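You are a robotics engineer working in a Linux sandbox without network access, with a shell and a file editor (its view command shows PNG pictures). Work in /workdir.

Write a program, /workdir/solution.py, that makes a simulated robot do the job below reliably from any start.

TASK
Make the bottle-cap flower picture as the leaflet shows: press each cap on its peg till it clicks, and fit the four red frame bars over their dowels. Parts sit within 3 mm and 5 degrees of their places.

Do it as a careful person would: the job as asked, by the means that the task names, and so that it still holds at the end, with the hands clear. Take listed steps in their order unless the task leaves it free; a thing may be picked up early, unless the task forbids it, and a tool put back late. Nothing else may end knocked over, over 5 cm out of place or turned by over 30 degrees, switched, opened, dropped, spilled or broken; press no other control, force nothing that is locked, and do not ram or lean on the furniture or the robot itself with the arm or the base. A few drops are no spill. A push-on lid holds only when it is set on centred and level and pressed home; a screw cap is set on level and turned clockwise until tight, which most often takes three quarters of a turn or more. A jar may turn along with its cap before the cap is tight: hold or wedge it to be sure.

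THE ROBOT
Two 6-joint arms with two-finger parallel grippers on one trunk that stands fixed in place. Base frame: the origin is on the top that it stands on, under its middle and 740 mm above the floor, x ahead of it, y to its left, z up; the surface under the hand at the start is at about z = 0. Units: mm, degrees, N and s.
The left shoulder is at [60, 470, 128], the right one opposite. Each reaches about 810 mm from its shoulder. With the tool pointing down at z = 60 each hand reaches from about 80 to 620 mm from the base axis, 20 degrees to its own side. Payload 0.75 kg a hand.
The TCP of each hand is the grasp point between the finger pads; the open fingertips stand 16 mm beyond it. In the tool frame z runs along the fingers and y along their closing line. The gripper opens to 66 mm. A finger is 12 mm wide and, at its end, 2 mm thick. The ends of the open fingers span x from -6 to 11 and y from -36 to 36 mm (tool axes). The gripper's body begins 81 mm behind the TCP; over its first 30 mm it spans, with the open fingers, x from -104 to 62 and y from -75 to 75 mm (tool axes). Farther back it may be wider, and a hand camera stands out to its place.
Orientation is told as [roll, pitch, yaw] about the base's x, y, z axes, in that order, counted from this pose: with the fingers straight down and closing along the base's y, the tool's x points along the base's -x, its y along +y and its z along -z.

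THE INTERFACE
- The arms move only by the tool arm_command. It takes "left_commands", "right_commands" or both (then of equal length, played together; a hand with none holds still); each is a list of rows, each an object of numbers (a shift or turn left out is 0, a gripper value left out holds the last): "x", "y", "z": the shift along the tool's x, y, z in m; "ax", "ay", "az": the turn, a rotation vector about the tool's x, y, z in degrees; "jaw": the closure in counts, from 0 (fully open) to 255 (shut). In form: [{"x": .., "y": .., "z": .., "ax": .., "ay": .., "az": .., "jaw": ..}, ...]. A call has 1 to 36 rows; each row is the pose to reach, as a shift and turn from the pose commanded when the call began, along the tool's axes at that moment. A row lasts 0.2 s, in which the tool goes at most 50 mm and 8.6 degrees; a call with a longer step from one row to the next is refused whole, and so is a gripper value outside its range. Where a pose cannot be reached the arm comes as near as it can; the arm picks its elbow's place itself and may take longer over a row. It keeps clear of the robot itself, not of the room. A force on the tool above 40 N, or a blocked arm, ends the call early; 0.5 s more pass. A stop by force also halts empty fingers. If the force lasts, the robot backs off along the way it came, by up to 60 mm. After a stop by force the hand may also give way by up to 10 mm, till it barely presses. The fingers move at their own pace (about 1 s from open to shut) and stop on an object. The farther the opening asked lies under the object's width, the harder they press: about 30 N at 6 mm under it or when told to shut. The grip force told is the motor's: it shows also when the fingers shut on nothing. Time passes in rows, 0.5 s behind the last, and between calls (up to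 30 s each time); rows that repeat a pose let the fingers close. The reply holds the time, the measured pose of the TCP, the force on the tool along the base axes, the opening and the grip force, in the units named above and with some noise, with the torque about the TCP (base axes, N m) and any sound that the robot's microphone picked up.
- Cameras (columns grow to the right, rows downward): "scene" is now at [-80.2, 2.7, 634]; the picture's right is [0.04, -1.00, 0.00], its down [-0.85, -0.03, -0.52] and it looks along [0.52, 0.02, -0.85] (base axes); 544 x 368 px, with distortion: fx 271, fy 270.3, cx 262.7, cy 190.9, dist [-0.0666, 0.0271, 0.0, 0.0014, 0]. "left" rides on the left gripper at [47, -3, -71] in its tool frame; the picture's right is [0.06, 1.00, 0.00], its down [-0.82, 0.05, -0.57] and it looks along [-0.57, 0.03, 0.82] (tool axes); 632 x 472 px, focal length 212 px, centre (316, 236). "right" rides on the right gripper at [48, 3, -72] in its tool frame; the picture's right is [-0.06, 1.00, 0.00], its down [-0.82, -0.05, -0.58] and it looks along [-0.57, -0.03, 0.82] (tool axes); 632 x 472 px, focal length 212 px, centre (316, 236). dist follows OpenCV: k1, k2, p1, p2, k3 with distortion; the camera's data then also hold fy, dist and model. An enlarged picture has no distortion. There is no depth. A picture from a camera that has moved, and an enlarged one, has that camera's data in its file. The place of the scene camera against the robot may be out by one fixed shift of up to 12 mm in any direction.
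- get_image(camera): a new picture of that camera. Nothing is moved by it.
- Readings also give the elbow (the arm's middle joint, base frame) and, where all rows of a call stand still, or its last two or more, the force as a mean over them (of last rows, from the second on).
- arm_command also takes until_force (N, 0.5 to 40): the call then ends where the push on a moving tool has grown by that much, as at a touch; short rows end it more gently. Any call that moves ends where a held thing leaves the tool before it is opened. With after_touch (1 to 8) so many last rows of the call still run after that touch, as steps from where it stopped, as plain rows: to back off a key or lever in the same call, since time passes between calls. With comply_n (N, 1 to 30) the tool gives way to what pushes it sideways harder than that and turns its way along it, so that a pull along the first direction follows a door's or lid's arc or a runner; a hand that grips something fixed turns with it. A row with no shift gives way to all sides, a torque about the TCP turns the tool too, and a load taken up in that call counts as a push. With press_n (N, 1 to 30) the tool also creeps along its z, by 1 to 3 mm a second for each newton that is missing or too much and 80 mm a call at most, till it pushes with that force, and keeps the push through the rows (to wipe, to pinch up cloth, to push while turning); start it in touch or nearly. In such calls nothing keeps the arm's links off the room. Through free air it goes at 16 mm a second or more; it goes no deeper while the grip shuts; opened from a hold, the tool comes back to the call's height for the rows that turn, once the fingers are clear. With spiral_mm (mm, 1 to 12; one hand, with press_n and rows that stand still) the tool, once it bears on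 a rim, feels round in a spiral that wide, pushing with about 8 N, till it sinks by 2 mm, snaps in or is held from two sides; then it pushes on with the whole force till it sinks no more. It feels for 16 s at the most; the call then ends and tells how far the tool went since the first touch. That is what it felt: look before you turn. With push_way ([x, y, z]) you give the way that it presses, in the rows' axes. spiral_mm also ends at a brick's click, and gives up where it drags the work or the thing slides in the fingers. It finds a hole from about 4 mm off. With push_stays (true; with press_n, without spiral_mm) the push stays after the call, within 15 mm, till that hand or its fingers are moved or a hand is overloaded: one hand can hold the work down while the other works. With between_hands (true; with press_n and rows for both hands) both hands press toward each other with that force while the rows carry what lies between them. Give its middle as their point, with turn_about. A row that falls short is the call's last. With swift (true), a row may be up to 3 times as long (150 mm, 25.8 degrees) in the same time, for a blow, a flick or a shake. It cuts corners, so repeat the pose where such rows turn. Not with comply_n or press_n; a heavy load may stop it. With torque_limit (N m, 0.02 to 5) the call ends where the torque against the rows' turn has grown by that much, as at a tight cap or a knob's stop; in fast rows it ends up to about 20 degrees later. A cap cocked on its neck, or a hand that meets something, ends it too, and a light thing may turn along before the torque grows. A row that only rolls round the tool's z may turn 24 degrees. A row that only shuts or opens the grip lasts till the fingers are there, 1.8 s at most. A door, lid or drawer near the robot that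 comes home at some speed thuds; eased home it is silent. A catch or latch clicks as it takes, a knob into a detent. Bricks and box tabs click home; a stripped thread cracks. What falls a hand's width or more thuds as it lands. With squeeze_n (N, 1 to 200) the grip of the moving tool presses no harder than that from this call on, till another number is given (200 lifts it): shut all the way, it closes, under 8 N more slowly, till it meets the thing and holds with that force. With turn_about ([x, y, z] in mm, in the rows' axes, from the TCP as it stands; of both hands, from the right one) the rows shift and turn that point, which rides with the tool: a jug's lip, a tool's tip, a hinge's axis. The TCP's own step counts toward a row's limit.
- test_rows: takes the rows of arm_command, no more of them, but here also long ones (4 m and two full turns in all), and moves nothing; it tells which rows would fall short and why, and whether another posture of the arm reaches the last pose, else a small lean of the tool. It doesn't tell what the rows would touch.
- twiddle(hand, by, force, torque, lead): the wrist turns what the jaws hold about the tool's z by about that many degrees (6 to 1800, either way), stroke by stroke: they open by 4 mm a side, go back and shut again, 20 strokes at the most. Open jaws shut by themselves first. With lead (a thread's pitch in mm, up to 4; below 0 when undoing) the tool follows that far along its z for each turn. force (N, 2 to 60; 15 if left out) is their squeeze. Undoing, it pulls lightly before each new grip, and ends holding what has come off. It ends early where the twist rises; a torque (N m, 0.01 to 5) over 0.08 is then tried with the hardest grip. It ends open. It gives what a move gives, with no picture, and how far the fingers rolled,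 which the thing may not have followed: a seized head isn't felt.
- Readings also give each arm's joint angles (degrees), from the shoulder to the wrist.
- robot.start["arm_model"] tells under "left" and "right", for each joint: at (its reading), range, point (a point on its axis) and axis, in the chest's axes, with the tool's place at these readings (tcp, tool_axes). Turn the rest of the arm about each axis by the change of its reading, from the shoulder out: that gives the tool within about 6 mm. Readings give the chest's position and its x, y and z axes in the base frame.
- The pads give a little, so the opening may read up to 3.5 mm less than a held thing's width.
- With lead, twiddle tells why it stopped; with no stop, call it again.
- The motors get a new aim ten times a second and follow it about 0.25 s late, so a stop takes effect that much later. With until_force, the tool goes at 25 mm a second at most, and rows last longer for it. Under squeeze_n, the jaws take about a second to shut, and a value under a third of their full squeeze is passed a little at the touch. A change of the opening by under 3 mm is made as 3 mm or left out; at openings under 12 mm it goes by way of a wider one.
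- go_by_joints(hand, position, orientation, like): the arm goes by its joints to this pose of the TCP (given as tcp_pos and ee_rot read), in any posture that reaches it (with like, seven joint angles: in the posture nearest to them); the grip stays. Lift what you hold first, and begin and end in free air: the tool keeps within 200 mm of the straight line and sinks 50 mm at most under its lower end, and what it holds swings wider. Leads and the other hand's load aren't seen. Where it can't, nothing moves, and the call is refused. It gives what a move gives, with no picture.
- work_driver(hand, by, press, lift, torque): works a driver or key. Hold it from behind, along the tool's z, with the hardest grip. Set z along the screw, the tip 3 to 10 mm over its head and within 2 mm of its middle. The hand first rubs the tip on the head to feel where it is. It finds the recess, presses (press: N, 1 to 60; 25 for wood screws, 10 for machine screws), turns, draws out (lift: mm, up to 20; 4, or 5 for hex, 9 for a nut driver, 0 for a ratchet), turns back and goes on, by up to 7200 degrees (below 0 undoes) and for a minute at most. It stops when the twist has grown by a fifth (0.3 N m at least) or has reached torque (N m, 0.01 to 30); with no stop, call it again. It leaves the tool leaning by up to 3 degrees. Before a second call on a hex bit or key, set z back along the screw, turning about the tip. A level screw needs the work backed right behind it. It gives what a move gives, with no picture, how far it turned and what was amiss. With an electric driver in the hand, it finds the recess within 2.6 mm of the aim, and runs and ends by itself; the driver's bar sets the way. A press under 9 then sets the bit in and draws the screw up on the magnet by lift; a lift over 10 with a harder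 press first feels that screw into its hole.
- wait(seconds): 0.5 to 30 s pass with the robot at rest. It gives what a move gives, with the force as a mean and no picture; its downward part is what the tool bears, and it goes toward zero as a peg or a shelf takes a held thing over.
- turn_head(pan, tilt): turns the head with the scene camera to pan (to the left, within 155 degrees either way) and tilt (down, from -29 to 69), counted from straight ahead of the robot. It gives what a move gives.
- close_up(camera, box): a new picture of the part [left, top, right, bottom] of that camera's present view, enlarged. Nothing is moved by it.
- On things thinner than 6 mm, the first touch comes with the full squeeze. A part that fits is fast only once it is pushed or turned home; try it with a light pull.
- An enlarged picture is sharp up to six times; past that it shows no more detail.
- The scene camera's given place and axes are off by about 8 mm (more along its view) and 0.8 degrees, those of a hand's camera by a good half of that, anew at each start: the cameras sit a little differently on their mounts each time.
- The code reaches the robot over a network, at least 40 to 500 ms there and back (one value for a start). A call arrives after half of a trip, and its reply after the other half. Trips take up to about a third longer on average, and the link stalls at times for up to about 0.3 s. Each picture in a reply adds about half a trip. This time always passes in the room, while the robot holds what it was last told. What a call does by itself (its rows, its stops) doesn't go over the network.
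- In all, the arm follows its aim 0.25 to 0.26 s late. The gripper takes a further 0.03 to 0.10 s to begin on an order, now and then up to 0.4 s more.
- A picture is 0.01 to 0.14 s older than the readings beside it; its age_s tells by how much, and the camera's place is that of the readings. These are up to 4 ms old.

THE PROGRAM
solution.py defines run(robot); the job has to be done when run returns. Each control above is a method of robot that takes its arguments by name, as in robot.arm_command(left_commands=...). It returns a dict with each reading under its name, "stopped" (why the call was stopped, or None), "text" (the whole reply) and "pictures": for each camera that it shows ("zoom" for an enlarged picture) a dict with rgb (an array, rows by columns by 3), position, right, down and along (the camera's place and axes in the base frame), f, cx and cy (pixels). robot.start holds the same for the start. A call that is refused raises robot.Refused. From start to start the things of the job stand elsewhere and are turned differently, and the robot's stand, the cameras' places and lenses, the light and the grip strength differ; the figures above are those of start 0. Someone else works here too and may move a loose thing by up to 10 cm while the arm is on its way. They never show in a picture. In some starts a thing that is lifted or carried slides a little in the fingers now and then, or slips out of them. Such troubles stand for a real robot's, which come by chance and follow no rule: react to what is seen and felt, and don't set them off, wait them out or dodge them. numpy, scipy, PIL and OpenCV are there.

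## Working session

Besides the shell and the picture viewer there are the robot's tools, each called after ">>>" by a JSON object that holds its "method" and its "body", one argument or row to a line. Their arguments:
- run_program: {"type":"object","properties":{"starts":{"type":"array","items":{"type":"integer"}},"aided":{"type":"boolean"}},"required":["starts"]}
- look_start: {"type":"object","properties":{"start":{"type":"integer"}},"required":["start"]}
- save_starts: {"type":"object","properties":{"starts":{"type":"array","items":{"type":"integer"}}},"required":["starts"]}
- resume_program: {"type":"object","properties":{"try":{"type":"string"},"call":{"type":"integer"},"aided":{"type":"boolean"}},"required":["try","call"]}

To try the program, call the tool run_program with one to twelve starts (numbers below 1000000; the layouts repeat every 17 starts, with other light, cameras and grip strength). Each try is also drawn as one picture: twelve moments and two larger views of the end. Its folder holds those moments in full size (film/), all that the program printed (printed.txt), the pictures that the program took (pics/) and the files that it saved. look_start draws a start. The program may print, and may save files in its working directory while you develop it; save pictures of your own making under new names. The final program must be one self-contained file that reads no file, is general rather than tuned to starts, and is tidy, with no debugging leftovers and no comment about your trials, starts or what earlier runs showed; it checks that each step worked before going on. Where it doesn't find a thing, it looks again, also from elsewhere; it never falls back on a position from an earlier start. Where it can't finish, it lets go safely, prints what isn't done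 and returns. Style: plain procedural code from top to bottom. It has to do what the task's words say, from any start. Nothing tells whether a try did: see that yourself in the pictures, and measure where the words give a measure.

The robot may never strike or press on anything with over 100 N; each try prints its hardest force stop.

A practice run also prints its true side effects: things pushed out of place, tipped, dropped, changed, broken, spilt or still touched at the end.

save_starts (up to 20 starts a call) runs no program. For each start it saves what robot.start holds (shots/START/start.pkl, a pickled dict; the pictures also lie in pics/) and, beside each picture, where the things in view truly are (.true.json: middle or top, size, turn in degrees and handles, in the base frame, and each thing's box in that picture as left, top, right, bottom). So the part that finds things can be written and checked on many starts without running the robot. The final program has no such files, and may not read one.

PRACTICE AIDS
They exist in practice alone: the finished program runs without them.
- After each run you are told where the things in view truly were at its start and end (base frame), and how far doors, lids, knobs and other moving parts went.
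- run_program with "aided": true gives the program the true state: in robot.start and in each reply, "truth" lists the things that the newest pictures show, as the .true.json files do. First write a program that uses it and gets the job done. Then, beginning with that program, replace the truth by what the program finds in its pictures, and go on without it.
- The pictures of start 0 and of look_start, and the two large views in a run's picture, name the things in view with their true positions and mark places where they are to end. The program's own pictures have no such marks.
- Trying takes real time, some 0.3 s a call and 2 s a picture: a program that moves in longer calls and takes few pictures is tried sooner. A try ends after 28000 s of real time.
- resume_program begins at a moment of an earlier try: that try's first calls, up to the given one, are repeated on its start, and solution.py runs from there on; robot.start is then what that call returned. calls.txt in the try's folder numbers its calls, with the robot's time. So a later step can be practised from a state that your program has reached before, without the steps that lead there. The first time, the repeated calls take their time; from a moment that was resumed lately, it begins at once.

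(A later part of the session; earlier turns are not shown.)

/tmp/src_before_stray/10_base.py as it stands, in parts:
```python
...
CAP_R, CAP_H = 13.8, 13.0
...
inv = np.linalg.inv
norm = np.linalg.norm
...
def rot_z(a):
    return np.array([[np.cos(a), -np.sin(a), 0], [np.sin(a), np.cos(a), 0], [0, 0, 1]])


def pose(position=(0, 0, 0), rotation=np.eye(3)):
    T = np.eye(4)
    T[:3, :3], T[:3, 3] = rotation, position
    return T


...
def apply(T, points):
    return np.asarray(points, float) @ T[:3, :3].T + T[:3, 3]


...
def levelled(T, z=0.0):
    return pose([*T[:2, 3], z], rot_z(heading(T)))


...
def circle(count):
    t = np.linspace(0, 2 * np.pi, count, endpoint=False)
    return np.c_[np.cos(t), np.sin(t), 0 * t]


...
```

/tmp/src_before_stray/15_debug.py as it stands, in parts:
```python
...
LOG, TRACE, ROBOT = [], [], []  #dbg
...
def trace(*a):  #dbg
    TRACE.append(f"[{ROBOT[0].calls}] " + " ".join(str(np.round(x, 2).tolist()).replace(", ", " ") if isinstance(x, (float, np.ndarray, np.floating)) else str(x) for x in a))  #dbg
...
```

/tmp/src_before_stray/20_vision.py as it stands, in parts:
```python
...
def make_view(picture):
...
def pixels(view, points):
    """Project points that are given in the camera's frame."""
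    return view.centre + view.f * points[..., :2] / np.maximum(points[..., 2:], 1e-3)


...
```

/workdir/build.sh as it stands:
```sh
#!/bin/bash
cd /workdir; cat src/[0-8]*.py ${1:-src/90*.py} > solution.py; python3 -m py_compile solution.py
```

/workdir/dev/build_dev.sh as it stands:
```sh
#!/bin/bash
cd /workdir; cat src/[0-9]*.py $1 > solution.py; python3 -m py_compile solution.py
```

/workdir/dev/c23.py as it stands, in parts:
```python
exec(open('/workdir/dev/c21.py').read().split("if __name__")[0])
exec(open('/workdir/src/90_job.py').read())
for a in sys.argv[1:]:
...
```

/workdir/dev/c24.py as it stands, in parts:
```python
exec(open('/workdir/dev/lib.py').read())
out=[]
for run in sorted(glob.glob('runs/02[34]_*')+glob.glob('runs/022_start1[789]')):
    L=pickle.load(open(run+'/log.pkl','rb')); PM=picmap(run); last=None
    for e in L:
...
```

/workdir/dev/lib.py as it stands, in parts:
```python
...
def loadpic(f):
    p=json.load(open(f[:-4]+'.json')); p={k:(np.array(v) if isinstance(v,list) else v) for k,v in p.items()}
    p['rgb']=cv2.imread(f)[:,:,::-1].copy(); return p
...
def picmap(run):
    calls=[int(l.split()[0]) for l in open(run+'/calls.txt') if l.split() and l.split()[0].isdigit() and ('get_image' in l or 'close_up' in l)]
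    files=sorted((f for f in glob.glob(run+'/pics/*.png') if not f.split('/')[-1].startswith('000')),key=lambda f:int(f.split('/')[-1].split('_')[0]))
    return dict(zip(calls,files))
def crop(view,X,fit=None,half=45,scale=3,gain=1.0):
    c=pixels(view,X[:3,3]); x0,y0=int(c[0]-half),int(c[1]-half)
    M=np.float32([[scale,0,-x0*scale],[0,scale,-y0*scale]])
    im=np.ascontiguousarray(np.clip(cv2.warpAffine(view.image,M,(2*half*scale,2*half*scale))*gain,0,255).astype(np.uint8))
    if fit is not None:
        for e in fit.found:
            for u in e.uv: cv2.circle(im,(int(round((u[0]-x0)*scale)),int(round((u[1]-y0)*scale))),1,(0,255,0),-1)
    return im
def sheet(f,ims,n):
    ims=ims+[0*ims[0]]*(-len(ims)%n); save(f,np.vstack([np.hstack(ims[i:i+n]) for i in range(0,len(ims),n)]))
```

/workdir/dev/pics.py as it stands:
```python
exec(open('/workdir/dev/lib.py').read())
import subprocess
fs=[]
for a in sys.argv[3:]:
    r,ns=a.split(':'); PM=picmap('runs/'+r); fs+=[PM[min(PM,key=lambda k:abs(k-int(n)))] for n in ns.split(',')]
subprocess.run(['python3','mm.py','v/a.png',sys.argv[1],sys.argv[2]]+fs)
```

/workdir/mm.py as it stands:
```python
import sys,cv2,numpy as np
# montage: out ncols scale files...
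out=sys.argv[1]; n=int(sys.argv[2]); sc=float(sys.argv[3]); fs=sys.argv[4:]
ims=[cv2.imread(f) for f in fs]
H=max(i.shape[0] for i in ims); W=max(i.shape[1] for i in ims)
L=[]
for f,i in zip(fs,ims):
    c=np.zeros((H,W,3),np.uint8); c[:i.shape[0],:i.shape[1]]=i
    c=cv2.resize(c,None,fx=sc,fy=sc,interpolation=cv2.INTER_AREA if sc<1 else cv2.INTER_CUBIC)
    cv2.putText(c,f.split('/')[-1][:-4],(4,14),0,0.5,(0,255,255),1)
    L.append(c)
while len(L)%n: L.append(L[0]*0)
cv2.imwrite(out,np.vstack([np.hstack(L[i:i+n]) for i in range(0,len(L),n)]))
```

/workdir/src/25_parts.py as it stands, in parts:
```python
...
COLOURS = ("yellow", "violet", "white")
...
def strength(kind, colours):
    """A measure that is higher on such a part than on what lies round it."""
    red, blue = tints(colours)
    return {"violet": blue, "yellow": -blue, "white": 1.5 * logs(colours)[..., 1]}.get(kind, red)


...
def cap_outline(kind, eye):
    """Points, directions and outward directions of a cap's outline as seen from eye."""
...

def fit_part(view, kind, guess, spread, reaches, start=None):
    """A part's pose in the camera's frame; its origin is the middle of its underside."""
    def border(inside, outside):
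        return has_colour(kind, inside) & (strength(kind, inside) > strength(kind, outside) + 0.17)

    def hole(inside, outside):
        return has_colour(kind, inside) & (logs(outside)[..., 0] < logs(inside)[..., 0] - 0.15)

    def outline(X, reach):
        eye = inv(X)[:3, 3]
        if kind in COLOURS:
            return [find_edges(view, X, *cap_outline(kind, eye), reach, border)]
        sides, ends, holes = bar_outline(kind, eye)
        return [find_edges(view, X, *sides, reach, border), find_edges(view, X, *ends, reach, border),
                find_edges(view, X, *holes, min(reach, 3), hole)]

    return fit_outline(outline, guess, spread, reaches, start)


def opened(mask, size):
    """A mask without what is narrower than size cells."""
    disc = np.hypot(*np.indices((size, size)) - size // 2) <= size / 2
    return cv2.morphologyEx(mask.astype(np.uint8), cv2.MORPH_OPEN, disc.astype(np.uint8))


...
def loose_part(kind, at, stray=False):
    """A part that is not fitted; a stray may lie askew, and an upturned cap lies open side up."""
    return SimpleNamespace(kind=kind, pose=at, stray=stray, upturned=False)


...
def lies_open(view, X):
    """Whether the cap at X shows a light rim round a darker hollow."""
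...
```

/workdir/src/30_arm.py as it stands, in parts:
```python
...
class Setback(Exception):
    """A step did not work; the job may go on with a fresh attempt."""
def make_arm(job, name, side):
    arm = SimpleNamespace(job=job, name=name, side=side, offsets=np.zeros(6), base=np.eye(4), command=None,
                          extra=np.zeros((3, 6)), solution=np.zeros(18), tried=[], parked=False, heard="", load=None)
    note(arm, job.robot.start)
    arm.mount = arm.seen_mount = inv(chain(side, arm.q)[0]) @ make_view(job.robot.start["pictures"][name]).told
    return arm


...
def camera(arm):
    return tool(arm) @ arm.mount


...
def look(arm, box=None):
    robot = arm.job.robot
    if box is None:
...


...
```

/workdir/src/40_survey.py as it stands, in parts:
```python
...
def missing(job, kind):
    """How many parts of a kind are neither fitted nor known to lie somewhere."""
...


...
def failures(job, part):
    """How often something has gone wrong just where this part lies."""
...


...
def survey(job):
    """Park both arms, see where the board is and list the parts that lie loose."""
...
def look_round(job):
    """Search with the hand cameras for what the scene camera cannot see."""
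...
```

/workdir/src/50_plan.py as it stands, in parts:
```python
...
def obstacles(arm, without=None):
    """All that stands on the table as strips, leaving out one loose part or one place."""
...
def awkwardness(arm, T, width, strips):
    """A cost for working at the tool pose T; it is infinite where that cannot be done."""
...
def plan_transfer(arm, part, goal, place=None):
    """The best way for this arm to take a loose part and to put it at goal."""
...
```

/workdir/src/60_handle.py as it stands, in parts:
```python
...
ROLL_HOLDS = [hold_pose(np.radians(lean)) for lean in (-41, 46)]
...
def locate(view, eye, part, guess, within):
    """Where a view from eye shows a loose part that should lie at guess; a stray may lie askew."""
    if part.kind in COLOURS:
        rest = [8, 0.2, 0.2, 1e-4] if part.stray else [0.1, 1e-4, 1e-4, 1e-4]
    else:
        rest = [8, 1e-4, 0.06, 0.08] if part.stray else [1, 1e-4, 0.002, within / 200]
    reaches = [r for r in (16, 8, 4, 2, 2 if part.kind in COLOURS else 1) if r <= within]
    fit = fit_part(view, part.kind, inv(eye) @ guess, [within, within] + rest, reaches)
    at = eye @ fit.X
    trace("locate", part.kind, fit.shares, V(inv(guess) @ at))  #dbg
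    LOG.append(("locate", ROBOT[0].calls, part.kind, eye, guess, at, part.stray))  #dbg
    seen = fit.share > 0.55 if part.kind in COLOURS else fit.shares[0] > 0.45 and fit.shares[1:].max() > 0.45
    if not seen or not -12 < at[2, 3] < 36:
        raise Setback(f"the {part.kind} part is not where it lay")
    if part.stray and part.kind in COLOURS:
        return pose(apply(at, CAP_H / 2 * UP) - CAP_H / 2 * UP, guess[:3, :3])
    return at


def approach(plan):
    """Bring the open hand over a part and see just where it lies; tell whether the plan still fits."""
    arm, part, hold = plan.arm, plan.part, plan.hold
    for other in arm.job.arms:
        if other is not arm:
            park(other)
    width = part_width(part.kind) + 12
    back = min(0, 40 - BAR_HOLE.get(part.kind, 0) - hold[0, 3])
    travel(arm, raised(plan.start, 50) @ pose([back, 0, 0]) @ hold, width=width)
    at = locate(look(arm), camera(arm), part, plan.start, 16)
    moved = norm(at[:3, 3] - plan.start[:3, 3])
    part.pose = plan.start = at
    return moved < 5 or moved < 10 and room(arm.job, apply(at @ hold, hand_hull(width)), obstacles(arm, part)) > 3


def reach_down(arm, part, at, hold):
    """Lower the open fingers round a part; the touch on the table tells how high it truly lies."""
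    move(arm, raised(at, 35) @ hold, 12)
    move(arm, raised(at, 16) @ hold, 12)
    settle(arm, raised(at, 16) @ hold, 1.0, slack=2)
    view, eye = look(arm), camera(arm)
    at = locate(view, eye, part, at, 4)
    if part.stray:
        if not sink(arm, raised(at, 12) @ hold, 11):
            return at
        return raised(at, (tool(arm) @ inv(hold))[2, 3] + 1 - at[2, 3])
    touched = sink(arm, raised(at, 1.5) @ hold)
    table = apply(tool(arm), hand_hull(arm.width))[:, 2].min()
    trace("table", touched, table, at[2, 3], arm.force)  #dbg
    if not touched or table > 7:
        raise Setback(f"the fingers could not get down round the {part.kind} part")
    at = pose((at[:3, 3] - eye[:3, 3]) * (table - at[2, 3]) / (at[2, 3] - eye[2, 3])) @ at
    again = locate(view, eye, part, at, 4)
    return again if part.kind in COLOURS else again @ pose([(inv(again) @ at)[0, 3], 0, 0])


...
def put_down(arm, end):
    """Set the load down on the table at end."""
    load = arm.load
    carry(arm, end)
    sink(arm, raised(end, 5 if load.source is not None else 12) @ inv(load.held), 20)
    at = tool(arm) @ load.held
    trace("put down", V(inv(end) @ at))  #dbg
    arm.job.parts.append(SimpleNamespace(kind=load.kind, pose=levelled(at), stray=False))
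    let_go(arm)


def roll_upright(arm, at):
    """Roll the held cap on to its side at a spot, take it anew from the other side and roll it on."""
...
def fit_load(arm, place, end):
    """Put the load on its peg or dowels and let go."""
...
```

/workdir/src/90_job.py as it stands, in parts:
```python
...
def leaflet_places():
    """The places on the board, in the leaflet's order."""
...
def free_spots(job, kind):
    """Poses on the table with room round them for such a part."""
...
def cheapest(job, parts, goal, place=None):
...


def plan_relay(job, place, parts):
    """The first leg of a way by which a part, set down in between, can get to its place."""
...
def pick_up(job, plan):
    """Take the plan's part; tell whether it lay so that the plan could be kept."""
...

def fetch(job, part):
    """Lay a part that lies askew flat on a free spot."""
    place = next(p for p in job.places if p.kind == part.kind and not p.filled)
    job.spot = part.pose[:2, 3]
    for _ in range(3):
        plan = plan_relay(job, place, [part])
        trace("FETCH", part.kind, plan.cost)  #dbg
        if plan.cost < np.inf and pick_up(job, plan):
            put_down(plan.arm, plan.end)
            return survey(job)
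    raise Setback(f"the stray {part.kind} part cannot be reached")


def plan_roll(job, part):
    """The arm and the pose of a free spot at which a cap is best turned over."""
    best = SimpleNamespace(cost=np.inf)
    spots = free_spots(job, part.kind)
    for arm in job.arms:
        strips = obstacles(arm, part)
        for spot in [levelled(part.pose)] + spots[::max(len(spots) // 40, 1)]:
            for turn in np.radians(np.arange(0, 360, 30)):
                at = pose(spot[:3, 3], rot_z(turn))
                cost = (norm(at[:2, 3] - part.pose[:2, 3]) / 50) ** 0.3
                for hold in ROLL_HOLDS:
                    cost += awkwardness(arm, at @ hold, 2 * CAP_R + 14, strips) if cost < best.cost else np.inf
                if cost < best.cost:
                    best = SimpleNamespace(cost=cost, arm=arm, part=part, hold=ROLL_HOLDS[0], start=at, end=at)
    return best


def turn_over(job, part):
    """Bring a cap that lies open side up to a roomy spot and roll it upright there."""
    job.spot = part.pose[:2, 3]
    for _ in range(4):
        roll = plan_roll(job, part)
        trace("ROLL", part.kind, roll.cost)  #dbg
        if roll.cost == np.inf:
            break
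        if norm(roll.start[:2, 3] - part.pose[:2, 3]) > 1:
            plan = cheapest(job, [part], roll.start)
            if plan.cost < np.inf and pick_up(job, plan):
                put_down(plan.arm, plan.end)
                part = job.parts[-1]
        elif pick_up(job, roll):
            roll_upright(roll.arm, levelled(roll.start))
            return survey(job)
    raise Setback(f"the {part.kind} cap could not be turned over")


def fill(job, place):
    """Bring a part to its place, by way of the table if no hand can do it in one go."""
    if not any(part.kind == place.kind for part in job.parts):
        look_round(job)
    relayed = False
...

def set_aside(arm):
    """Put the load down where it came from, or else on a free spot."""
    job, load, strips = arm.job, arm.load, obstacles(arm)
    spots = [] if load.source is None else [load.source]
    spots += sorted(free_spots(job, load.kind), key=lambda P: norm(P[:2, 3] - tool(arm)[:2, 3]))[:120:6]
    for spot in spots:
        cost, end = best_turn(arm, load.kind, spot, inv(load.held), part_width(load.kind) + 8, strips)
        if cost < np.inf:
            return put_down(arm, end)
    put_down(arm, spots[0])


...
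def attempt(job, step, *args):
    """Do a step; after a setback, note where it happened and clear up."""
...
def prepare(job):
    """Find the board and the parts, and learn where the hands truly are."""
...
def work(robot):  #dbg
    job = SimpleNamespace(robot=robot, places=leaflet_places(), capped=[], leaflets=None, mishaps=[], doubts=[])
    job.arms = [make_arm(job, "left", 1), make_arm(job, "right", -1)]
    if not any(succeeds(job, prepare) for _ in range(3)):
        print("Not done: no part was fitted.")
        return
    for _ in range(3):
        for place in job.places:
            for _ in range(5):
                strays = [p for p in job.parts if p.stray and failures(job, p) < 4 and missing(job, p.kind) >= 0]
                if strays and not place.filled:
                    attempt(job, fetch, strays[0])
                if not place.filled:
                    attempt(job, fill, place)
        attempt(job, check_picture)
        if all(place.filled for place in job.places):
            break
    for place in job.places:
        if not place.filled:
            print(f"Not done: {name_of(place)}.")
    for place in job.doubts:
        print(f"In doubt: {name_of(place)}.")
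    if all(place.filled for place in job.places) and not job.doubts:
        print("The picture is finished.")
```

View /workdir/v/b.png

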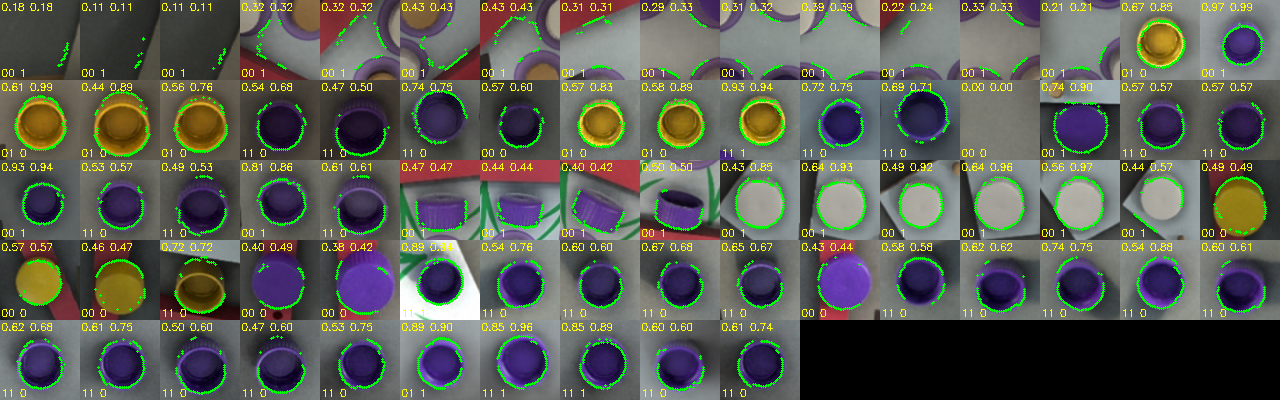

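```bash
cd /workdir && awk -F'[][]' '$2>=102 && $2<=140' runs/024_start3/trace.txt | cut -c1-150;  awk -F'[][]' '$2>=455 && $2<=570' runs/024_start3/trace.txt | grep "parts\|SETB\|FETCH\|plan"| cut -c1-150; python dev/pics.py 4 0.5 024_start3:108,461,112 024_start6:221
```

```text
[102] SETBACK DROP yellow [321. -75.]
[110] parts [1, 6, 6, 1, 2] [] missing [0, 0, 0, 1, 0]
[110] PLAN yellow 6 5.78 5.78
[110]  plan right False [271.05 -157.19 0.0 0.0 0.0 -0.66] [0.18 0.0 20.65 0.0 170.01 0.0] [369.69 -2.77 15.0 0.0 0.0 -12.21]
[112] locate yellow [0.49] [-4.16 3.67 0.01 -0.0 0.0 0.0]
[112] SETBACK the yellow part is not where it lay
[120] parts [1, 6, 6, 1, 2] [] missing [0, 0, 0, 1, 0]
[120] PLAN yellow 6 7.59 7.59
[120]  plan right False [271.01 -157.16 0.0 0.0 0.0 154.45] [6.26 0.0 19.57 -0.0 -168.01 -0.0] [369.68 -2.77 15.0 0.0 0.0 -48.21]
[122] locate yellow [0.57] [14.14 1.05 0.01 -0.0 0.0 0.0]
[122] PLAN yellow 6 6.67 6.67
[122]  plan right False [257.8 -152.01 0.01 -0.0 -0.0 10.44] [-2.65 0.0 21.27 0.0 160.01 0.0] [369.68 -2.77 15.0 0.0 0.0 119.8]
[125] locate yellow [0.46] [13.39 -5.34 0.0 0.0 -0.0 0.0]
[125] SETBACK the yellow part is not where it lay
[133] parts [1, 6, 6, 1, 2] [('yellow', [271.0, -157.0])] missing [0, 0, 0, 1, 0]
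[133] FETCH yellow 10.53
[133]  plan right True [271.06 -157.18 0.0 0.0 0.0 178.39] [6.26 0.0 19.57 -0.0 -168.01 -0.0] [135.0 -75.0 0.0 0.0 0.0 72.01]
[136] locate yellow [1.0] [8.31 -3.1 14.91 1.2 1.83 0.0]
[136] FETCH yellow 7.16
[136]  plan right True [262.63 -153.7 14.91 0.0 0.0 10.38] [3.0 0.0 19.5 0.0 180.01 0.0] [150.0 15.0 0.0 0.0 0.0 72.01]
[138] locate yellow [1.0] [0.29 0.03 0.6 0.31 0.32 0.0]
left_elbow: [131.8, 409.0, 419.1]
[455] SETBACK DROP violet [425. 158.]
[463] parts [1, 5, 6, 1, 2] [] missing [0, 0, 0, 1, 0]
[463]  plan left False [477.72 271.87 0.0 0.0 0.0 0.22] [0.18 0.0 20.65 0.0 170.01 0.0] [383.16 90.32 15.0 -0.0 -0.0 -95.97]
[465] SETBACK the violet part is not where it lay
[473] parts [1, 5, 6, 1, 2] [] missing [0, 0, 0, 1, 0]
[473]  plan right False [390.89 -219.4 0.0 0.0 0.0 32.53] [-5.4 0.0 21.36 0.0 150.01 0.0] [383.17 90.33 15.0 0.0 0.0 84.04]
[509]  plan right False [383.98 -390.44 0.0 0.0 0.0 8.27] [-2.65 0.0 21.27 0.0 160.01 0.0] [339.02 96.83 15.0 0.0 0.0 60.1]
[548]  plan left False [477.66 271.81 0.0 0.0 0.0 0.49] [-5.4 0.0 21.36 0.0 150.01 0.0] [331.11 140.66 15.0 0.0 0.0 -23.96]
[551] SETBACK the violet part is not where it lay
[559] parts [1, 3, 6, 1, 2] [('violet', [478.0, 272.0])] missing [0, 0, 0, 1, 0]
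[559] FETCH violet 9.38
[559]  plan left True [477.77 271.78 0.0 0.0 0.0 -0.28] [0.18 0.0 20.65 0.0 170.01 0.0] [165.0 105.0 0.0 0.0 0.0 -72.01]
[561] FETCH violet 4.38
[561]  plan left True [464.67 265.64 17.5 0.0 0.0 -0.28] [3.0 0.0 19.5 0.0 180.01 0.0] [150.0 15.0 0.0 0.0 0.0 -84.01]
```

View /workdir/v/a.png

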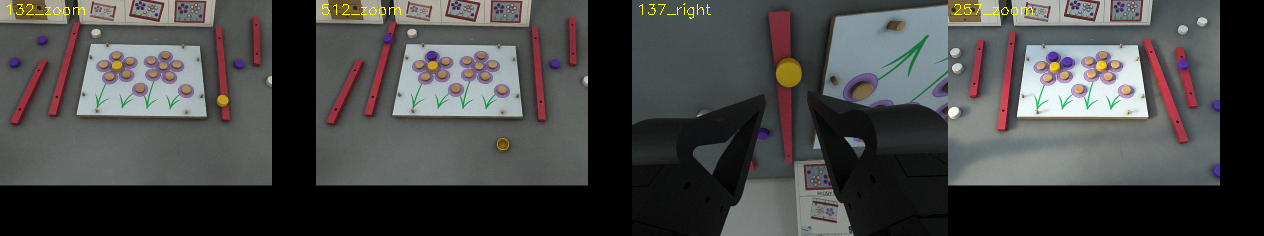

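```bash
cd /workdir && python - <<'EOF'
def sub(f,a,b):
    s=open(f).read(); assert s.count(a)==1,(f,a,s.count(a)); open(f,'w').write(s.replace(a,b))
f='src/60_handle.py'
sub(f,'''    fit = fit_part(view, part.kind, inv(eye) @ guess, [within, within] + rest, reaches)
''','''    fits = [fit_part(view, part.kind, inv(eye) @ guess, [within, within] + rest, reaches[first:])
            for first in range(len(reaches) - 2)]
    fit = max(fits, key=lambda f: f.share)
''')
sub(f,'''    at = locate(look(arm), camera(arm), part, plan.start, 16)
    moved = norm(at[:3, 3] - plan.start[:3, 3])
    part.pose = plan.start = at
''','''    view, eye = look(arm), camera(arm)
    at = locate(view, eye, part, plan.start, 16)
    moved = norm(at[:3, 3] - plan.start[:3, 3])
    part.pose = plan.start = at
    if part.kind in COLOURS and not part.upturned and lies_open(view, inv(eye) @ at):
        trace("UPTURNED")  #dbg
        part.upturned = True
        return False
''')
sub(f,'''    arm.job.parts.append(SimpleNamespace(kind=load.kind, pose=levelled(at), stray=False))
''','''    arm.job.parts.append(loose_part(load.kind, levelled(at)))
''')
f='src/90_job.py'
s=open(f).read()
i=s.index('def fetch('); j=s.index('def set_aside')
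s=s[:i]+'''def plan_roll(job, part):
    """The arm and the pose of a free spot at which a cap is best turned over."""
    best, spots = SimpleNamespace(cost=np.inf), free_spots(job, part.kind)
    spots = spots[::max(len(spots) // 40, 1)] + ([] if part.stray else [part.pose])
    for arm in job.arms:
        strips = obstacles(arm, part)
        for at in (pose([*spot[:2, 3], 0], rot_z(turn)) for spot in spots for turn in np.arange(12) * np.pi / 6):
            cost = (norm(at[:2, 3] - part.pose[:2, 3]) / 50) ** 0.3
            for hold in ROLL_HOLDS:
                cost += awkwardness(arm, at @ hold, 2 * CAP_R + 14, strips) if cost < best.cost else np.inf
            if cost < best.cost:
                best = SimpleNamespace(cost=cost, arm=arm, part=part, hold=ROLL_HOLDS[0], start=at, end=at)
    return best


def turn_over(job, part):
    """Bring a cap that lies open side up to a roomy spot and roll it upright there."""
    for _ in range(5):
        roll = plan_roll(job, part)
        trace("ROLL", part.kind, roll.cost)  #dbg
        if roll.cost == np.inf:
            break
        if part.stray or norm(roll.start[:2, 3] - part.pose[:2, 3]) > 1:
            plan = cheapest(job, [part], roll.start)
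            if plan.cost < np.inf and pick_up(job, plan):
                put_down(plan.arm, plan.end)
                part = job.parts[-1]
                part.upturned = True
        elif pick_up(job, roll):
            roll_upright(roll.arm, levelled(roll.start))
            return survey(job)
    raise Setback(f"the {part.kind} cap could not be turned over")


def fetch(job, part):
    """Lay a part that lies askew or open side up the right way on a free spot."""
    place = next(p for p in job.places if p.kind == part.kind and not p.filled)
    job.spot = part.pose[:2, 3]
    for _ in range(4):
        if part.upturned:
            return turn_over(job, part)
        plan = plan_relay(job, place, [part])
        trace("FETCH", part.kind, plan.cost)  #dbg
        if plan.cost < np.inf and pick_up(job, plan):
            put_down(plan.arm, plan.end)
            return survey(job)
    raise Setback(f"the stray {part.kind} part cannot be reached")


def fill(job, place):
    """Bring a part to its place, by way of the table if no hand can do it in one go."""
    if not any(part.kind == place.kind for part in job.parts):
        look_round(job)
    if not any(part.kind == place.kind for part in job.parts):
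        raise Setback(f"no {place.kind} part is in sight")
    relayed = False
    for _ in range(5):
        parts = [part for part in job.parts if part.kind == place.kind and not (part.stray or part.upturned)]
        if not parts:
            return
        plan = cheapest(job, parts, job.board @ place.seat, place)
        relay = plan_relay(job, place, parts) if plan.cost > 10 and not relayed or plan.cost == np.inf else plan
        trace("PLAN", place.kind, place.peg, plan.cost, relay.cost)  #dbg
        if min(plan.cost, relay.cost) == np.inf:
            break
        if plan.cost <= relay.cost + 3:
            if pick_up(job, plan):
                return fit_load(plan.arm, place, plan.end)
        elif pick_up(job, relay):
            put_down(relay.arm, relay.end)
            relayed = True
    raise Setback(f"no {place.kind} part is within reach")


'''+s[j:]
open(f,'w').write(s)
sub(f,'''                strays = [p for p in job.parts if p.stray and failures(job, p) < 4 and missing(job, p.kind) >= 0]
''','''                strays = [p for p in job.parts if (p.stray or p.upturned) and failures(job, p) < 4]
''')
EOF
grep -n "stand_in\|missing(" src/*.py | cut -c1-150
cat > dev/m_flip2.py <<'EOF'
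def work(robot):
    job = SimpleNamespace(robot=robot, places=leaflet_places(), capped=[], leaflets=None, mishaps=[], doubts=[])
    job.arms = [make_arm(job, "left", 1), make_arm(job, "right", -1)]
    prepare(job)
    for kind in COLOURS:
        part = min((p for p in job.parts if p.kind == kind), key=lambda p: abs(abs(p.pose[1, 3]) - 300) + abs(p.pose[0, 3] - 300))
        part.upturned = True
        attempt(job, turn_over, part)
        m = [t for t in TRACE if " plan " in t][-1]
        xy = np.array([float(v) for v in m.split("[")[2].split()[:2]])
        job.mishaps.append(xy + 30)
        survey(job)
        place = next(p for p in job.places if p.kind == kind)
        for _ in range(4):
            job.parts = [p for p in job.parts if p.kind != kind or norm(p.pose[:2, 3] - xy) < 50 or p.upturned]
            strays = [p for p in job.parts if (p.stray or p.upturned) and failures(job, p) < 4]
            if strays and not place.filled:
                attempt(job, fetch, strays[0])
                m = [t for t in TRACE if " plan " in t][-1]
                xy = np.array([float(v) for v in m.split("[")[2].split()[:2]])
                job.parts = [p for p in job.parts if p.kind != kind or norm(p.pose[:2, 3] - xy) < 50 or p.upturned]
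            if not place.filled:
                attempt(job, fill, place)
        print(kind, place.filled, robot.calls)
EOF
dev/build_dev.sh dev/m_flip2.py
```

```text
src/40_survey.py:66:def missing(job, kind):
src/40_survey.py:111:        if missing(job, part.kind) > 0 and not is_known(job, part):
src/40_survey.py:114:        if job.mishaps and missing(job, kind) > 0:
src/40_survey.py:116:                if from_mishap(part) < 200 and missing(job, kind) > 0 and failures(job, part) < 4 \
src/40_survey.py:122:    trace("parts", [sum(p.kind == k for p in job.parts) for k in (*COLOURS, *BAR_LENGTH)], [(p.kind, p.pose[:2, 3].round().tolist
src/90_job.py:42:        stand_in = SimpleNamespace(kind=place.kind, pose=spot)
src/90_job.py:43:        onward = min(plan_transfer(arm, stand_in, seat, place).cost for arm in job.arms)
src/90_job.py:219:    if any(missing(job, kind) > 0 for kind in BAR_LENGTH):
```

>>> {"method": "run_program", "body": {
  "starts": [2,12,6]
}}

```text
start 2: the program ran to its end; ended at 799 s after 460 calls; force stops 0; side effects: none; picture: runs/025_start2/film.png
truly, at the start (base frame, mm): long frame bar middle [314.0, 245.0, 7.0], turned 4.0 degrees; long frame bar middle [261.0, -160.0, 7.0], turned -180.0 degrees; short frame bar middle [316.0, 306.0, 7.0], turned -3.0 degrees; short frame bar middle [229.0, -209.0, 7.0], turned 3.0 degrees; yellow bottle cap middle [231.0, -270.0, 7.0], turned 74.0 degrees; yellow bottle cap middle [298.0, 377.0, 7.0], turned 88.0 degrees; violet bottle cap middle [493.0, -225.0, 7.0], turned 117.0 degrees; violet bottle cap middle [462.0, 342.0, 7.0], turned -106.0 degrees; violet bottle cap middle [394.0, 404.0, 7.0], turned 59.0 degrees; violet bottle cap middle [166.0, -356.0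, 7.0], turned -28.0 degrees; violet bottle cap middle [189.0, -451.0, 7.0], turned 96.0 degrees; white bottle cap middle [417.0, -448.0, 7.0], turned 146.0 degrees; white bottle cap middle [466.0, -152.0, 7.0], turned 22.0 degrees; white bottle cap middle [180.0, 362.0, 7.0], turned 95.0 degrees; white bottle cap middle [332.0, 436.0, 7.0], turned -88.0 degrees; white bottle cap middle [241.0, 441.0, 7.0], turned -28.0 degrees
truly, at the end (base frame, mm): long frame bar middle [314.0, 245.0, 7.0], turned 4.0 degrees; long frame bar middle [261.0, -160.0, 7.0], turned -180.0 degrees; short frame bar middle [316.0, 306.0, 7.0], turned -3.0 degrees; short frame bar middle [229.0, -209.0, 7.0], turned 3.0 degrees; yellow bottle cap middle [231.0, -270.0, 7.0], turned 74.0 degrees; yellow bottle cap middle [109.0, 179.0, 7.0], turned 147.0 degrees; violet bottle cap middle [493.0, -225.0, 7.0], turned 117.0 degrees; violet bottle cap middle [462.0, 342.0, 7.0], turned -106.0 degrees; violet bottle cap middle [394.0, 404.0, 7.0], turned 59.0 degrees; violet bottle cap middle [361.0, 115.0, 22.0], turned -63.0 degrees; violet bottle cap middle [189.0, -451.0, 7.0], turned 96.0 degrees; white bottle cap middle [365.0, -24.0, 22.0], turned 164.0 degrees; white bottle cap middle [466.0, -152.0, 7.0], turned 22.0 degrees; white bottle cap middle [180.0, 362.0, 7.0], turned 95.0 degrees; white bottle cap middle [332.0, 436.0, 7.0], turned -88.0 degrees; white bottle cap middle [241.0, 441.0, 7.0], turned -28.0 degrees
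130 Setback: the yellow part is not where it lay
169 Setback: the yellow part is not where it lay
212 Setback: the yellow part is not where it lay
yellow False 222
306 Setback: the violet part is not where it lay
violet True 398
398 Setback: the white cap could not be turned over
white True 460
cpu 26

start 12: the program ran to its end; ended at 912 s after 564 calls; force stops 0; side effects: none; picture: runs/025_start12/film.png
truly, at the start (base frame, mm): long frame bar middle [389.0, 203.0, 7.0], turned -1.0 degrees; long frame bar middle [358.0, -241.0, 7.0], turned 1.0 degrees; short frame bar middle [320.0, 298.0, 7.0], turned 3.0 degrees; short frame bar middle [386.0, -283.0, 7.0], turned 3.0 degrees; yellow bottle cap middle [653.0, -324.0, 7.0], turned -102.0 degrees; yellow bottle cap middle [361.0, 378.0, 7.0], turned 29.0 degrees; violet bottle cap middle [176.0, -330.0, 7.0], turned 84.0 degrees; violet bottle cap middle [306.0, 348.0, 7.0], turned 21.0 degrees; violet bottle cap middle [319.0, 453.0, 7.0], turned 71.0 degrees; violet bottle cap middle [167.0, -122.0, 7.0], turned 65.0 degrees; violet bottle cap middle [442.0, -408.0, 7.0], turned 75.0 degrees; white bottle cap middle [546.0, -296.0, 7.0], turned -10.0 degrees; white bottle cap middle [562.0, -404.0, 7.0], turned 51.0 degrees; white bottle cap middle [477.0, 366.0, 7.0], turned -118.0 degrees; white bottle cap middle [254.0, 453.0, 7.0], turned 44.0 degrees; white bottle cap middle [504.0, 126.0, 7.0], turned 162.0 degrees
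truly, at the end (base frame, mm): long frame bar middle [389.0, 203.0, 7.0], turned -1.0 degrees; long frame bar middle [358.0, -241.0, 7.0], turned 1.0 degrees; short frame bar middle [320.0, 298.0, 7.0], turned 3.0 degrees; short frame bar middle [386.0, -283.0, 7.0], turned 3.0 degrees; yellow bottle cap middle [653.0, -324.0, 7.0], turned -102.0 degrees; yellow bottle cap middle [374.0, 59.0, 22.0], turned 97.0 degrees; violet bottle cap middle [176.0, -330.0, 7.0], turned 84.0 degrees; violet bottle cap middle [411.0, 66.0, 22.0], turned -108.0 degrees; violet bottle cap middle [319.0, 453.0, 7.0], turned 71.0 degrees; violet bottle cap middle [167.0, -122.0, 7.0], turned 65.0 degrees; violet bottle cap middle [442.0, -408.0, 7.0], turned 75.0 degrees; white bottle cap middle [546.0, -296.0, 7.0], turned -10.0 degrees; white bottle cap middle [562.0, -404.0, 7.0], turned 51.0 degrees; white bottle cap middle [254.0, 453.0, 7.0], turned 44.0 degrees; white bottle cap middle [415.0, -73.0, 22.0], turned 35.0 degrees; violet bottle cap middle [423.0, -331.0, 7.0], turned -178.0 degrees
yellow True 195
violet True 369
white True 564
cpu 20

start 6: the program ran to its end; ended at 706 s after 397 calls; force stops 0; side effects: none; picture: runs/025_start6/film.png
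truly, at the start (base frame, mm): long frame bar middle [356.0, 186.0, 7.0], turned 3.0 degrees; long frame bar middle [325.0, -227.0, 7.0], turned 8.0 degrees; short frame bar middle [386.0, 274.0, 7.0], turned -175.0 degrees; short frame bar middle [355.0, -292.0, 7.0], turned -1.0 degrees; yellow bottle cap middle [474.0, -375.0, 7.0], turned 111.0 degrees; yellow bottle cap middle [231.0, 462.0, 7.0], turned -101.0 degrees; violet bottle cap middle [201.0, -480.0, 7.0], turned 150.0 degrees; violet bottle cap middle [454.0, 449.0, 7.0], turned -169.0 degrees; violet bottle cap middle [498.0, 93.0, 7.0], turned -54.0 degrees; violet bottle cap middle [101.0, -314.0, 7.0], turned -39.0 degrees; violet bottle cap middle [264.0, -357.0, 7.0], turned -19.0 degrees; white bottle cap middle [561.0, -388.0, 7.0], turned -106.0 degrees; white bottle cap middle [527.0, -321.0, 7.0], turned 160.0 degrees; white bottle cap middle [438.0, 349.0, 7.0], turned -51.0 degrees; white bottle cap middle [382.0, 329.0, 7.0], turned 136.0 degrees; white bottle cap middle [369.0, 438.0, 7.0], turned 133.0 degrees
truly, at the end (base frame, mm): long frame bar middle [356.0, 186.0, 7.0], turned 3.0 degrees; long frame bar middle [325.0, -227.0, 7.0], turned 8.0 degrees; short frame bar middle [386.0, 274.0, 7.0], turned -175.0 degrees; short frame bar middle [355.0, -292.0, 7.0], turned -1.0 degrees; yellow bottle cap middle [474.0, -375.0, 7.0], turned 111.0 degrees; yellow bottle cap middle [374.0, 59.0, 22.0], turned -163.0 degrees; violet bottle cap middle [201.0, -480.0, 7.0], turned 150.0 degrees; violet bottle cap middle [454.0, 449.0, 7.0], turned -169.0 degrees; violet bottle cap middle [498.0, 93.0, 7.0], turned -54.0 degrees; violet bottle cap middle [101.0, -314.0, 7.0],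 turned -39.0 degrees; violet bottle cap middle [411.0, 66.0, 22.0], turned 151.0 degrees; white bottle cap middle [415.0, -74.0, 22.0], turned -82.0 degrees; white bottle cap middle [527.0, -321.0, 7.0], turned 160.0 degrees; white bottle cap middle [438.0, 349.0, 7.0], turned -51.0 degrees; white bottle cap middle [382.0, 329.0, 7.0], turned 136.0 degrees; white bottle cap middle [369.0, 438.0, 7.0], turned 133.0 degrees
48 Setback: the yellow part is not where it lay
yellow True 113
violet True 288
white True 397
cpu 19
```

```bash
cd /workdir && for r in 2 12 6; do echo == $r; grep "ROLL\|UPTURN\|SETB\|FETCH\|parts\|PLAN" runs/025_start$r/trace.txt | cut -c1-90 | sed 's/ missing.*//' | awk '{$1="";print}' | tr '\n' '|' | cut -c1-1300; echo; done; grep "locate yellow" runs/025_start2/trace.txt | cut -c1-100;  python dev/pics.py 5 0.4 025_start2:125,130,169,212,306
```

```text
== 2
 parts [2, 6, 6, 2, 2] []| ROLL yellow 5.31| ROLL yellow 3.53| parts [2, 6, 6, 2, 2] []| parts [2, 6, 6, 2, 2] []| PLAN yellow 0 4.5 4.5| UPTURNED| ROLL yellow 4.49| SETBACK the yellow part is not where it lay| parts [2, 6, 6, 2, 2] []| PLAN yellow 0 4.59 4.59| UPTURNED| ROLL yellow 4.95| ROLL yellow 3.75| SETBACK the yellow part is not where it lay| parts [2, 6, 6, 2, 2] [('yellow', [89.0, 221.0])]| FETCH yellow 6.59| FETCH yellow 6.75| UPTURNED| ROLL yellow 4.16| ROLL yellow 3.16| SETBACK the yellow part is not where it lay| parts [2, 6, 6, 2, 2] []| PLAN yellow 0 4.38 4.38| UPTURNED| ROLL violet 4.8| ROLL violet 3.21| parts [2, 6, 6, 2, 2] []| parts [2, 6, 6, 2, 2] []| PLAN violet 1 6.44 6.44| SETBACK the violet part is not where it lay| parts [2, 6, 6, 2, 2] []| PLAN violet 1 8.77 8.77| UPTURNED| ROLL violet 4.21| parts [2, 6, 6, 2, 2] []| PLAN violet 1 9.06 9.06| ROLL white 5.2| ROLL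 white 5.2| ROLL white 5.2| ROLL white 5.2| ROLL white 5.2| SETBACK the white cap could not be turned over| parts [2, 5, 6, 2, 2] []| parts [2, 5, 6, 2, 2] []| parts [2, 5, 2, 2, 2] []| parts [2, 5, 3, 2, 2] [('white', [401.0, 196.0])]| parts [2, 5, 4, 2, 2] [('white', [401.0, 196.0])]| parts [2, 5, 4, 2, 2] [('white', [401.0, 196.0])]| parts [2, 5, 5, 2, 2] [('white', [401.0, 196.0])]| parts [2,

== 12
 parts [2, 6, 6, 2, 2] []| ROLL yellow 4.11| parts [1, 6, 6, 2, 2] []| parts [2, 6, 6, 2, 2] [('yellow', [351.0, 375.0])]| FETCH yellow 6.31| UPTURNED| ROLL yellow 4.7| ROLL yellow 2.99| parts [2, 6, 6, 2, 2] []| PLAN yellow 0 4.28 4.28| ROLL violet 4.71| ROLL violet 3.16| parts [1, 6, 6, 2, 2] []| parts [1, 6, 6, 2, 2] []| PLAN violet 1 2.28 2.28| UPTURNED| ROLL violet 4.54| ROLL violet 3.22| parts [1, 6, 6, 2, 2] []| PLAN violet 1 2.57 2.57| ROLL white 5.24| ROLL white 3.46| parts [1, 5, 6, 2, 2] []| parts [1, 5, 6, 2, 2] []| PLAN white 7 5.97 5.97| UPTURNED| ROLL white 4.74| ROLL white 3.54| parts [1, 5, 6, 2, 2] []| PLAN white 7 6.9 6.9|

== 6
 parts [2, 6, 6, 2, 2] []| ROLL yellow 5.61| SETBACK the yellow part is not where it lay| parts [2, 6, 6, 2, 2] []| parts [2, 6, 6, 2, 2] []| parts [1, 6, 6, 2, 2] []| parts [1, 6, 6, 2, 2] []| parts [1, 6, 6, 2, 2] []| parts [1, 6, 6, 2, 2] []| parts [2, 6, 6, 2, 2] []| parts [2, 6, 6, 2, 2] []| parts [2, 6, 6, 2, 2] []| parts [2, 6, 6, 2, 2] []| PLAN yellow 0 4.2 4.2| ROLL violet 3.73| parts [1, 6, 6, 2, 2] []| parts [1, 6, 6, 2, 2] []| PLAN violet 1 7.35 7.35| UPTURNED| ROLL violet 4.6| parts [1, 6, 6, 2, 2] []| PLAN violet 1 9.03 9.03| ROLL white 4.2| parts [1, 5, 6, 2, 2] [('white', [382.0, -262.0])]| parts [1, 5, 6, 2, 2] [('white', [380.0, -262.0])]| parts [1, 5, 3, 2, 2] []| parts [1, 5, 3, 2, 2] []| parts [1, 5, 4, 2, 2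] [('white', [414.0, -172.0])]| parts [1, 5, 6, 2, 2] [('white', [414.0, -172.0])]| parts [1, 5, 6, 2, 2] [('white', [414.0, -172.0])]| parts [1, 5, 6, 2, 2] [('white', [414.0, -172.0])]| parts [1, 5, 6, 2, 2] [('white', [414.0, -172.0])]| parts [1, 5, 6, 2, 2] [('white', [414.0, -172.0])]| PLAN white 7 2.24 2.24|

[48] locate yellow [1.0] [-1.54 0.16 0.01 0.0 0.0 0.0]
[54] locate yellow [0.99] [-0.27 -0.29 0.01 -0.0 0.0 0.0]
[58] locate yellow [0.99] [-0.01 -0.01 0.02 -0.0 0.0 0.0]
[80] locate yellow [0.76] [0.08 0.16 -0.0 -0.0 0.0 -0.0]
[83] locate yellow [0.85] [0.39 -0.66 -0.0 -0.0 -0.0 0.0]
[87] locate yellow [0.83] [0.01 0.01 -0.01 -0.0 0.0 0.0]
[127] locate yellow [0.64] [3.34 -1.16 -0.0 -0.0 -0.0 -0.0]
[130] locate yellow [0.51] [4.58 -1.05 -0.0 -0.0 -0.0 -0.0]
[140] locate yellow [0.96] [0.11 -1.88 0.01 0.0 0.0 -0.0]
[142] locate yellow [0.62] [1.63 -0.31 -0.01 0.0 -0.0 0.0]
[147] locate yellow [0.65] [-0.44 -0.17 -0.01 0.0 0.0 -0.0]
[151] locate yellow [0.64] [-0.37 -0.09 -0.01 -0.0 0.0 -0.0]
[166] locate yellow [0.6] [1.51 -0.1 -0.0 -0.0 0.0 0.0]
[169] locate yellow [0.53] [-0.57 0.72 -0.0 -0.0 -0.0 0.0]
[179] locate yellow [0.93] [0.61 5.72 -20.23 10.57 -5.19 0.01]
[181] locate yellow [0.96] [0.2 -0.35 3.22 0.34 -6.5 0.02]
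[183] locate yellow [0.99] [1.82 -0.68 -2.17 4.9 -7.89 -0.0]
[186] locate yellow [0.93] [1.7 -0.36 2.26 0.26 -16.31 0.04]
[209] locate yellow [0.58] [-0.42 2.54 -0.0 -0.0 0.0 0.0]
[212] locate yellow [0.5] [-0.37 0.28 0.0 -0.0 0.0 -0.0]
[222] locate yellow [0.83] [1.7 -3.0 0.01 -0.0 0.0 -0.0]
```

View /workdir/v/a.png

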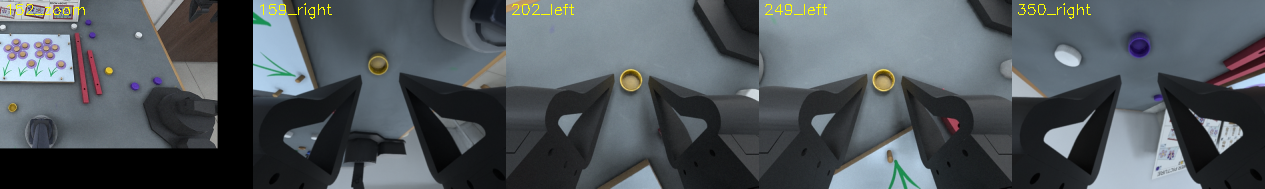

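```bash
cd /workdir && cat > dev/c25.py <<'EOF'
exec(open('/workdir/dev/lib.py').read())
src=open('/workdir/src/25_parts.py').read()
i=src.index('def fit_part'); j=src.index('def opened')
def variant(k):
    g=dict(globals()); exec(src[i:j].replace("+ 0.17)","+ np.maximum(0.17, %f * strength(kind, inside)))"%k),g); return g['fit_part']
KS=[0,0.25,0.35,0.45]; F=[variant(k) for k in KS]
def one(run):
    out=[]
    L=pickle.load(open(run+'/log.pkl','rb')); PM=picmap(run); last=None
    for e in L:
        if e[0] not in('locate','load') or e[2] not in COLOURS[:2] or e[1] not in PM or e[1]==last: continue
        last=e[1]; view=make_view(loadpic(PM[last])); kind=e[2]
        if e[0]=='load':
            fits=[f(view,kind,inv(e[3])@e[4],[.4,1,3,.002,.002,1e-4],(6,3,2)) for f in F]; cls='load'
        else:
            if e[6]: continue
            fits=[max((f(view,kind,inv(e[3])@e[4],[8,8,.1,1e-4,1e-4,1e-4],r) for r in ((8,4,2,2),(4,2,2))),key=lambda f:f.share) for f in F]
            cls='open' if any(lies_open(view,f.X) for f in fits) else 'up'
        if max(f.share for f in fits)>0.4: out.append((cls,kind,[f.share for f in fits],[norm(f.X[:3,3]-fits[0].X[:3,3]) for f in fits]))
    return out
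from multiprocessing import Pool
out=sum(Pool(2).map(one,sorted(glob.glob('runs/02[35]_*')+glob.glob('runs/022_*')+glob.glob('runs/024_start[39]'))),[])
for cls in ('up','open','load'):
    for kind in COLOURS[:2]:
        a=np.array([o[2] for o in out if o[:2]==(cls,kind)]); d=np.array([o[3] for o in out if o[:2]==(cls,kind)])
        print(cls,kind,len(a),'min',a.min(0),'p5',np.percentile(a,5,axis=0),'med',np.median(a,0),'shift95',np.percentile(d,95,axis=0))
EOF
time python dev/c25.py
```

```text
up yellow 86 min [0.264 0.389 0.389 0.389] p5 [0.542 0.542 0.521 0.521] med [1. 1. 1. 1.] shift95 [0.    0.014 0.014 0.065]
up violet 234 min [0.458 0.431 0.403 0.403] p5 [0.764 0.773 0.759 0.773] med [1. 1. 1. 1.] shift95 [0.    0.035 0.033 0.042]
open yellow 62 min [0.514 0.514 0.514 0.514] p5 [0.626 0.64  0.654 0.656] med [0.882 0.882 0.875 0.875] shift95 [0.    0.413 0.454 0.503]
open violet 49 min [0.472 0.444 0.5   0.528] p5 [0.556 0.556 0.553 0.575] med [0.764 0.736 0.75  0.736] shift95 [0.    0.504 1.384 2.417]
load yellow 92 min [0.458 0.458 0.458 0.444] p5 [0.486 0.486 0.472 0.466] med [0.667 0.681 0.667 0.667] shift95 [0.    0.139 0.186 0.79 ]
load violet 126 min [0.417 0.333 0.319 0.292] p5 [0.559 0.562 0.556 0.49 ] med [0.778 0.785 0.778 0.722] shift95 [0.    0.102 0.228 0.389]
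real	0m17.503s
user	0m30.768s
sys	0m0.336s
```

```bash
cd /workdir && cat > dev/c26.py <<'EOF'
exec(open('/workdir/dev/lib.py').read())
ims=[]
for a in sys.argv[1:]:
    run,calls=a.split(':'); run='runs/'+run
    L=pickle.load(open(run+'/log.pkl','rb')); PM=picmap(run)
    for call in map(int,calls.split(',')):
        e=[e for e in L if e[0]=='locate' and e[1]==call][0]
        view=make_view(loadpic(PM[call])); kind=e[2]
        fit=max((fit_part(view,kind,inv(e[3])@e[4],[8,8,.1,1e-4,1e-4,1e-4],r) for r in ((8,4,2,2),(4,2,2))),key=lambda f:f.share)
        im=crop(view,fit.X,fit,half=42,scale=3)
        c=pixels(view,fit.X[:3,3]); o=np.array([int(c[0]-42),int(c[1]-42)])
        for u in pixels(view,apply(fit.X,cap_outline(kind,inv(fit.X)[:3,3])[0]))[::2]: cv2.circle(im,tuple(((u-o)*3).round().astype(int).tolist()),1,(255,0,0),-1)
        cv2.putText(im,'%.2f'%fit.share,(1,12),0,0.45,(255,255,0),1); ims.append(im)
sheet('v/b.png',ims,5)
EOF
python dev/c26.py 025_start2:127,130,169,212,306
```

```text
(no output)
```

View /workdir/v/b.png

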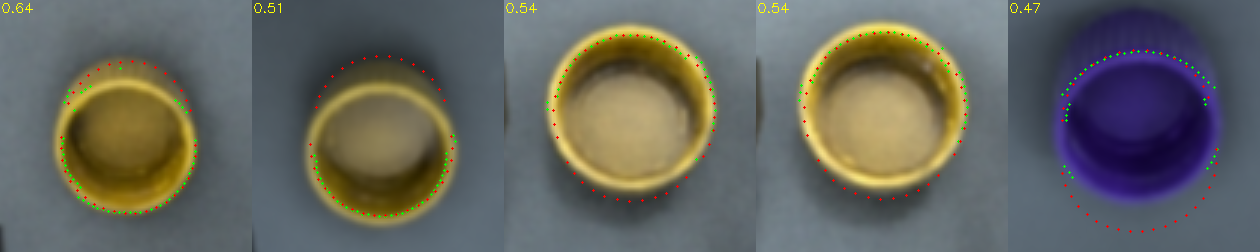

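```bash
cd /workdir && python - <<'EOF'
def sub(f,a,b):
    s=open(f).read(); assert s.count(a)==1,(f,a,s.count(a)); open(f,'w').write(s.replace(a,b))
sub('src/60_handle.py','''    seen = fit.share > 0.55 if part.kind in COLOURS else fit.shares[0] > 0.45 and fit.shares[1:].max() > 0.45
''','''    if part.kind in COLOURS:
        seen = fit.share > (0.35 if part.upturned else 0.55)
    else:
        seen = fit.shares[0] > 0.45 and fit.shares[1:].max() > 0.45
''')
f='src/90_job.py'
s=open(f).read()
i=s.index('def plan_roll('); j=s.index('def fetch(')
s=s[:i]+'''def plan_roll(job, part):
    """The best way to turn a cap over: the arm, the spot, and the transfer to that spot if one is needed."""
    best, spots = SimpleNamespace(cost=np.inf), free_spots(job, part.kind)
    spots = ([] if part.stray else [part.pose]) + spots[::max(len(spots) // 40, 1)]
    for arm in job.arms:
        strips = obstacles(arm, part)
        for spot in spots:
            for turn in np.radians(np.arange(0, 360, 30)):
                at = pose([*spot[:2, 3], 0], rot_z(turn))
                cost = (norm(at[:2, 3] - part.pose[:2, 3]) / 50) ** 0.3
                for hold in ROLL_HOLDS:
                    cost += awkwardness(arm, at @ hold, 2 * CAP_R + 14, strips) if cost < best.cost else np.inf
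                if cost < best.cost:
                    transfer = None if spot is part.pose else plan_transfer(arm, part, at)
                    if transfer is None or transfer.cost < np.inf:
                        best = SimpleNamespace(cost=cost, arm=arm, part=part, hold=ROLL_HOLDS[0], start=at, end=at,
                                               transfer=transfer)
    return best


def turn_over(job, part):
    """Bring a cap that lies open side up to a roomy spot and roll it upright there."""
    for _ in range(5):
        roll = plan_roll(job, part)
        trace("ROLL", part.kind, roll.cost)  #dbg
        if roll.cost == np.inf:
            break
        if not pick_up(job, roll.transfer or roll):
            continue
        if roll.transfer is None:
            roll_upright(roll.arm, levelled(roll.start))
            return survey(job)
        put_down(roll.arm, roll.transfer.end)
        part = job.parts[-1]
        part.upturned = True
    raise Setback(f"the {part.kind} cap could not be turned over")


'''+s[j:]
open(f,'w').write(s)
EOF
./build.sh
```

```text
(no output)
```

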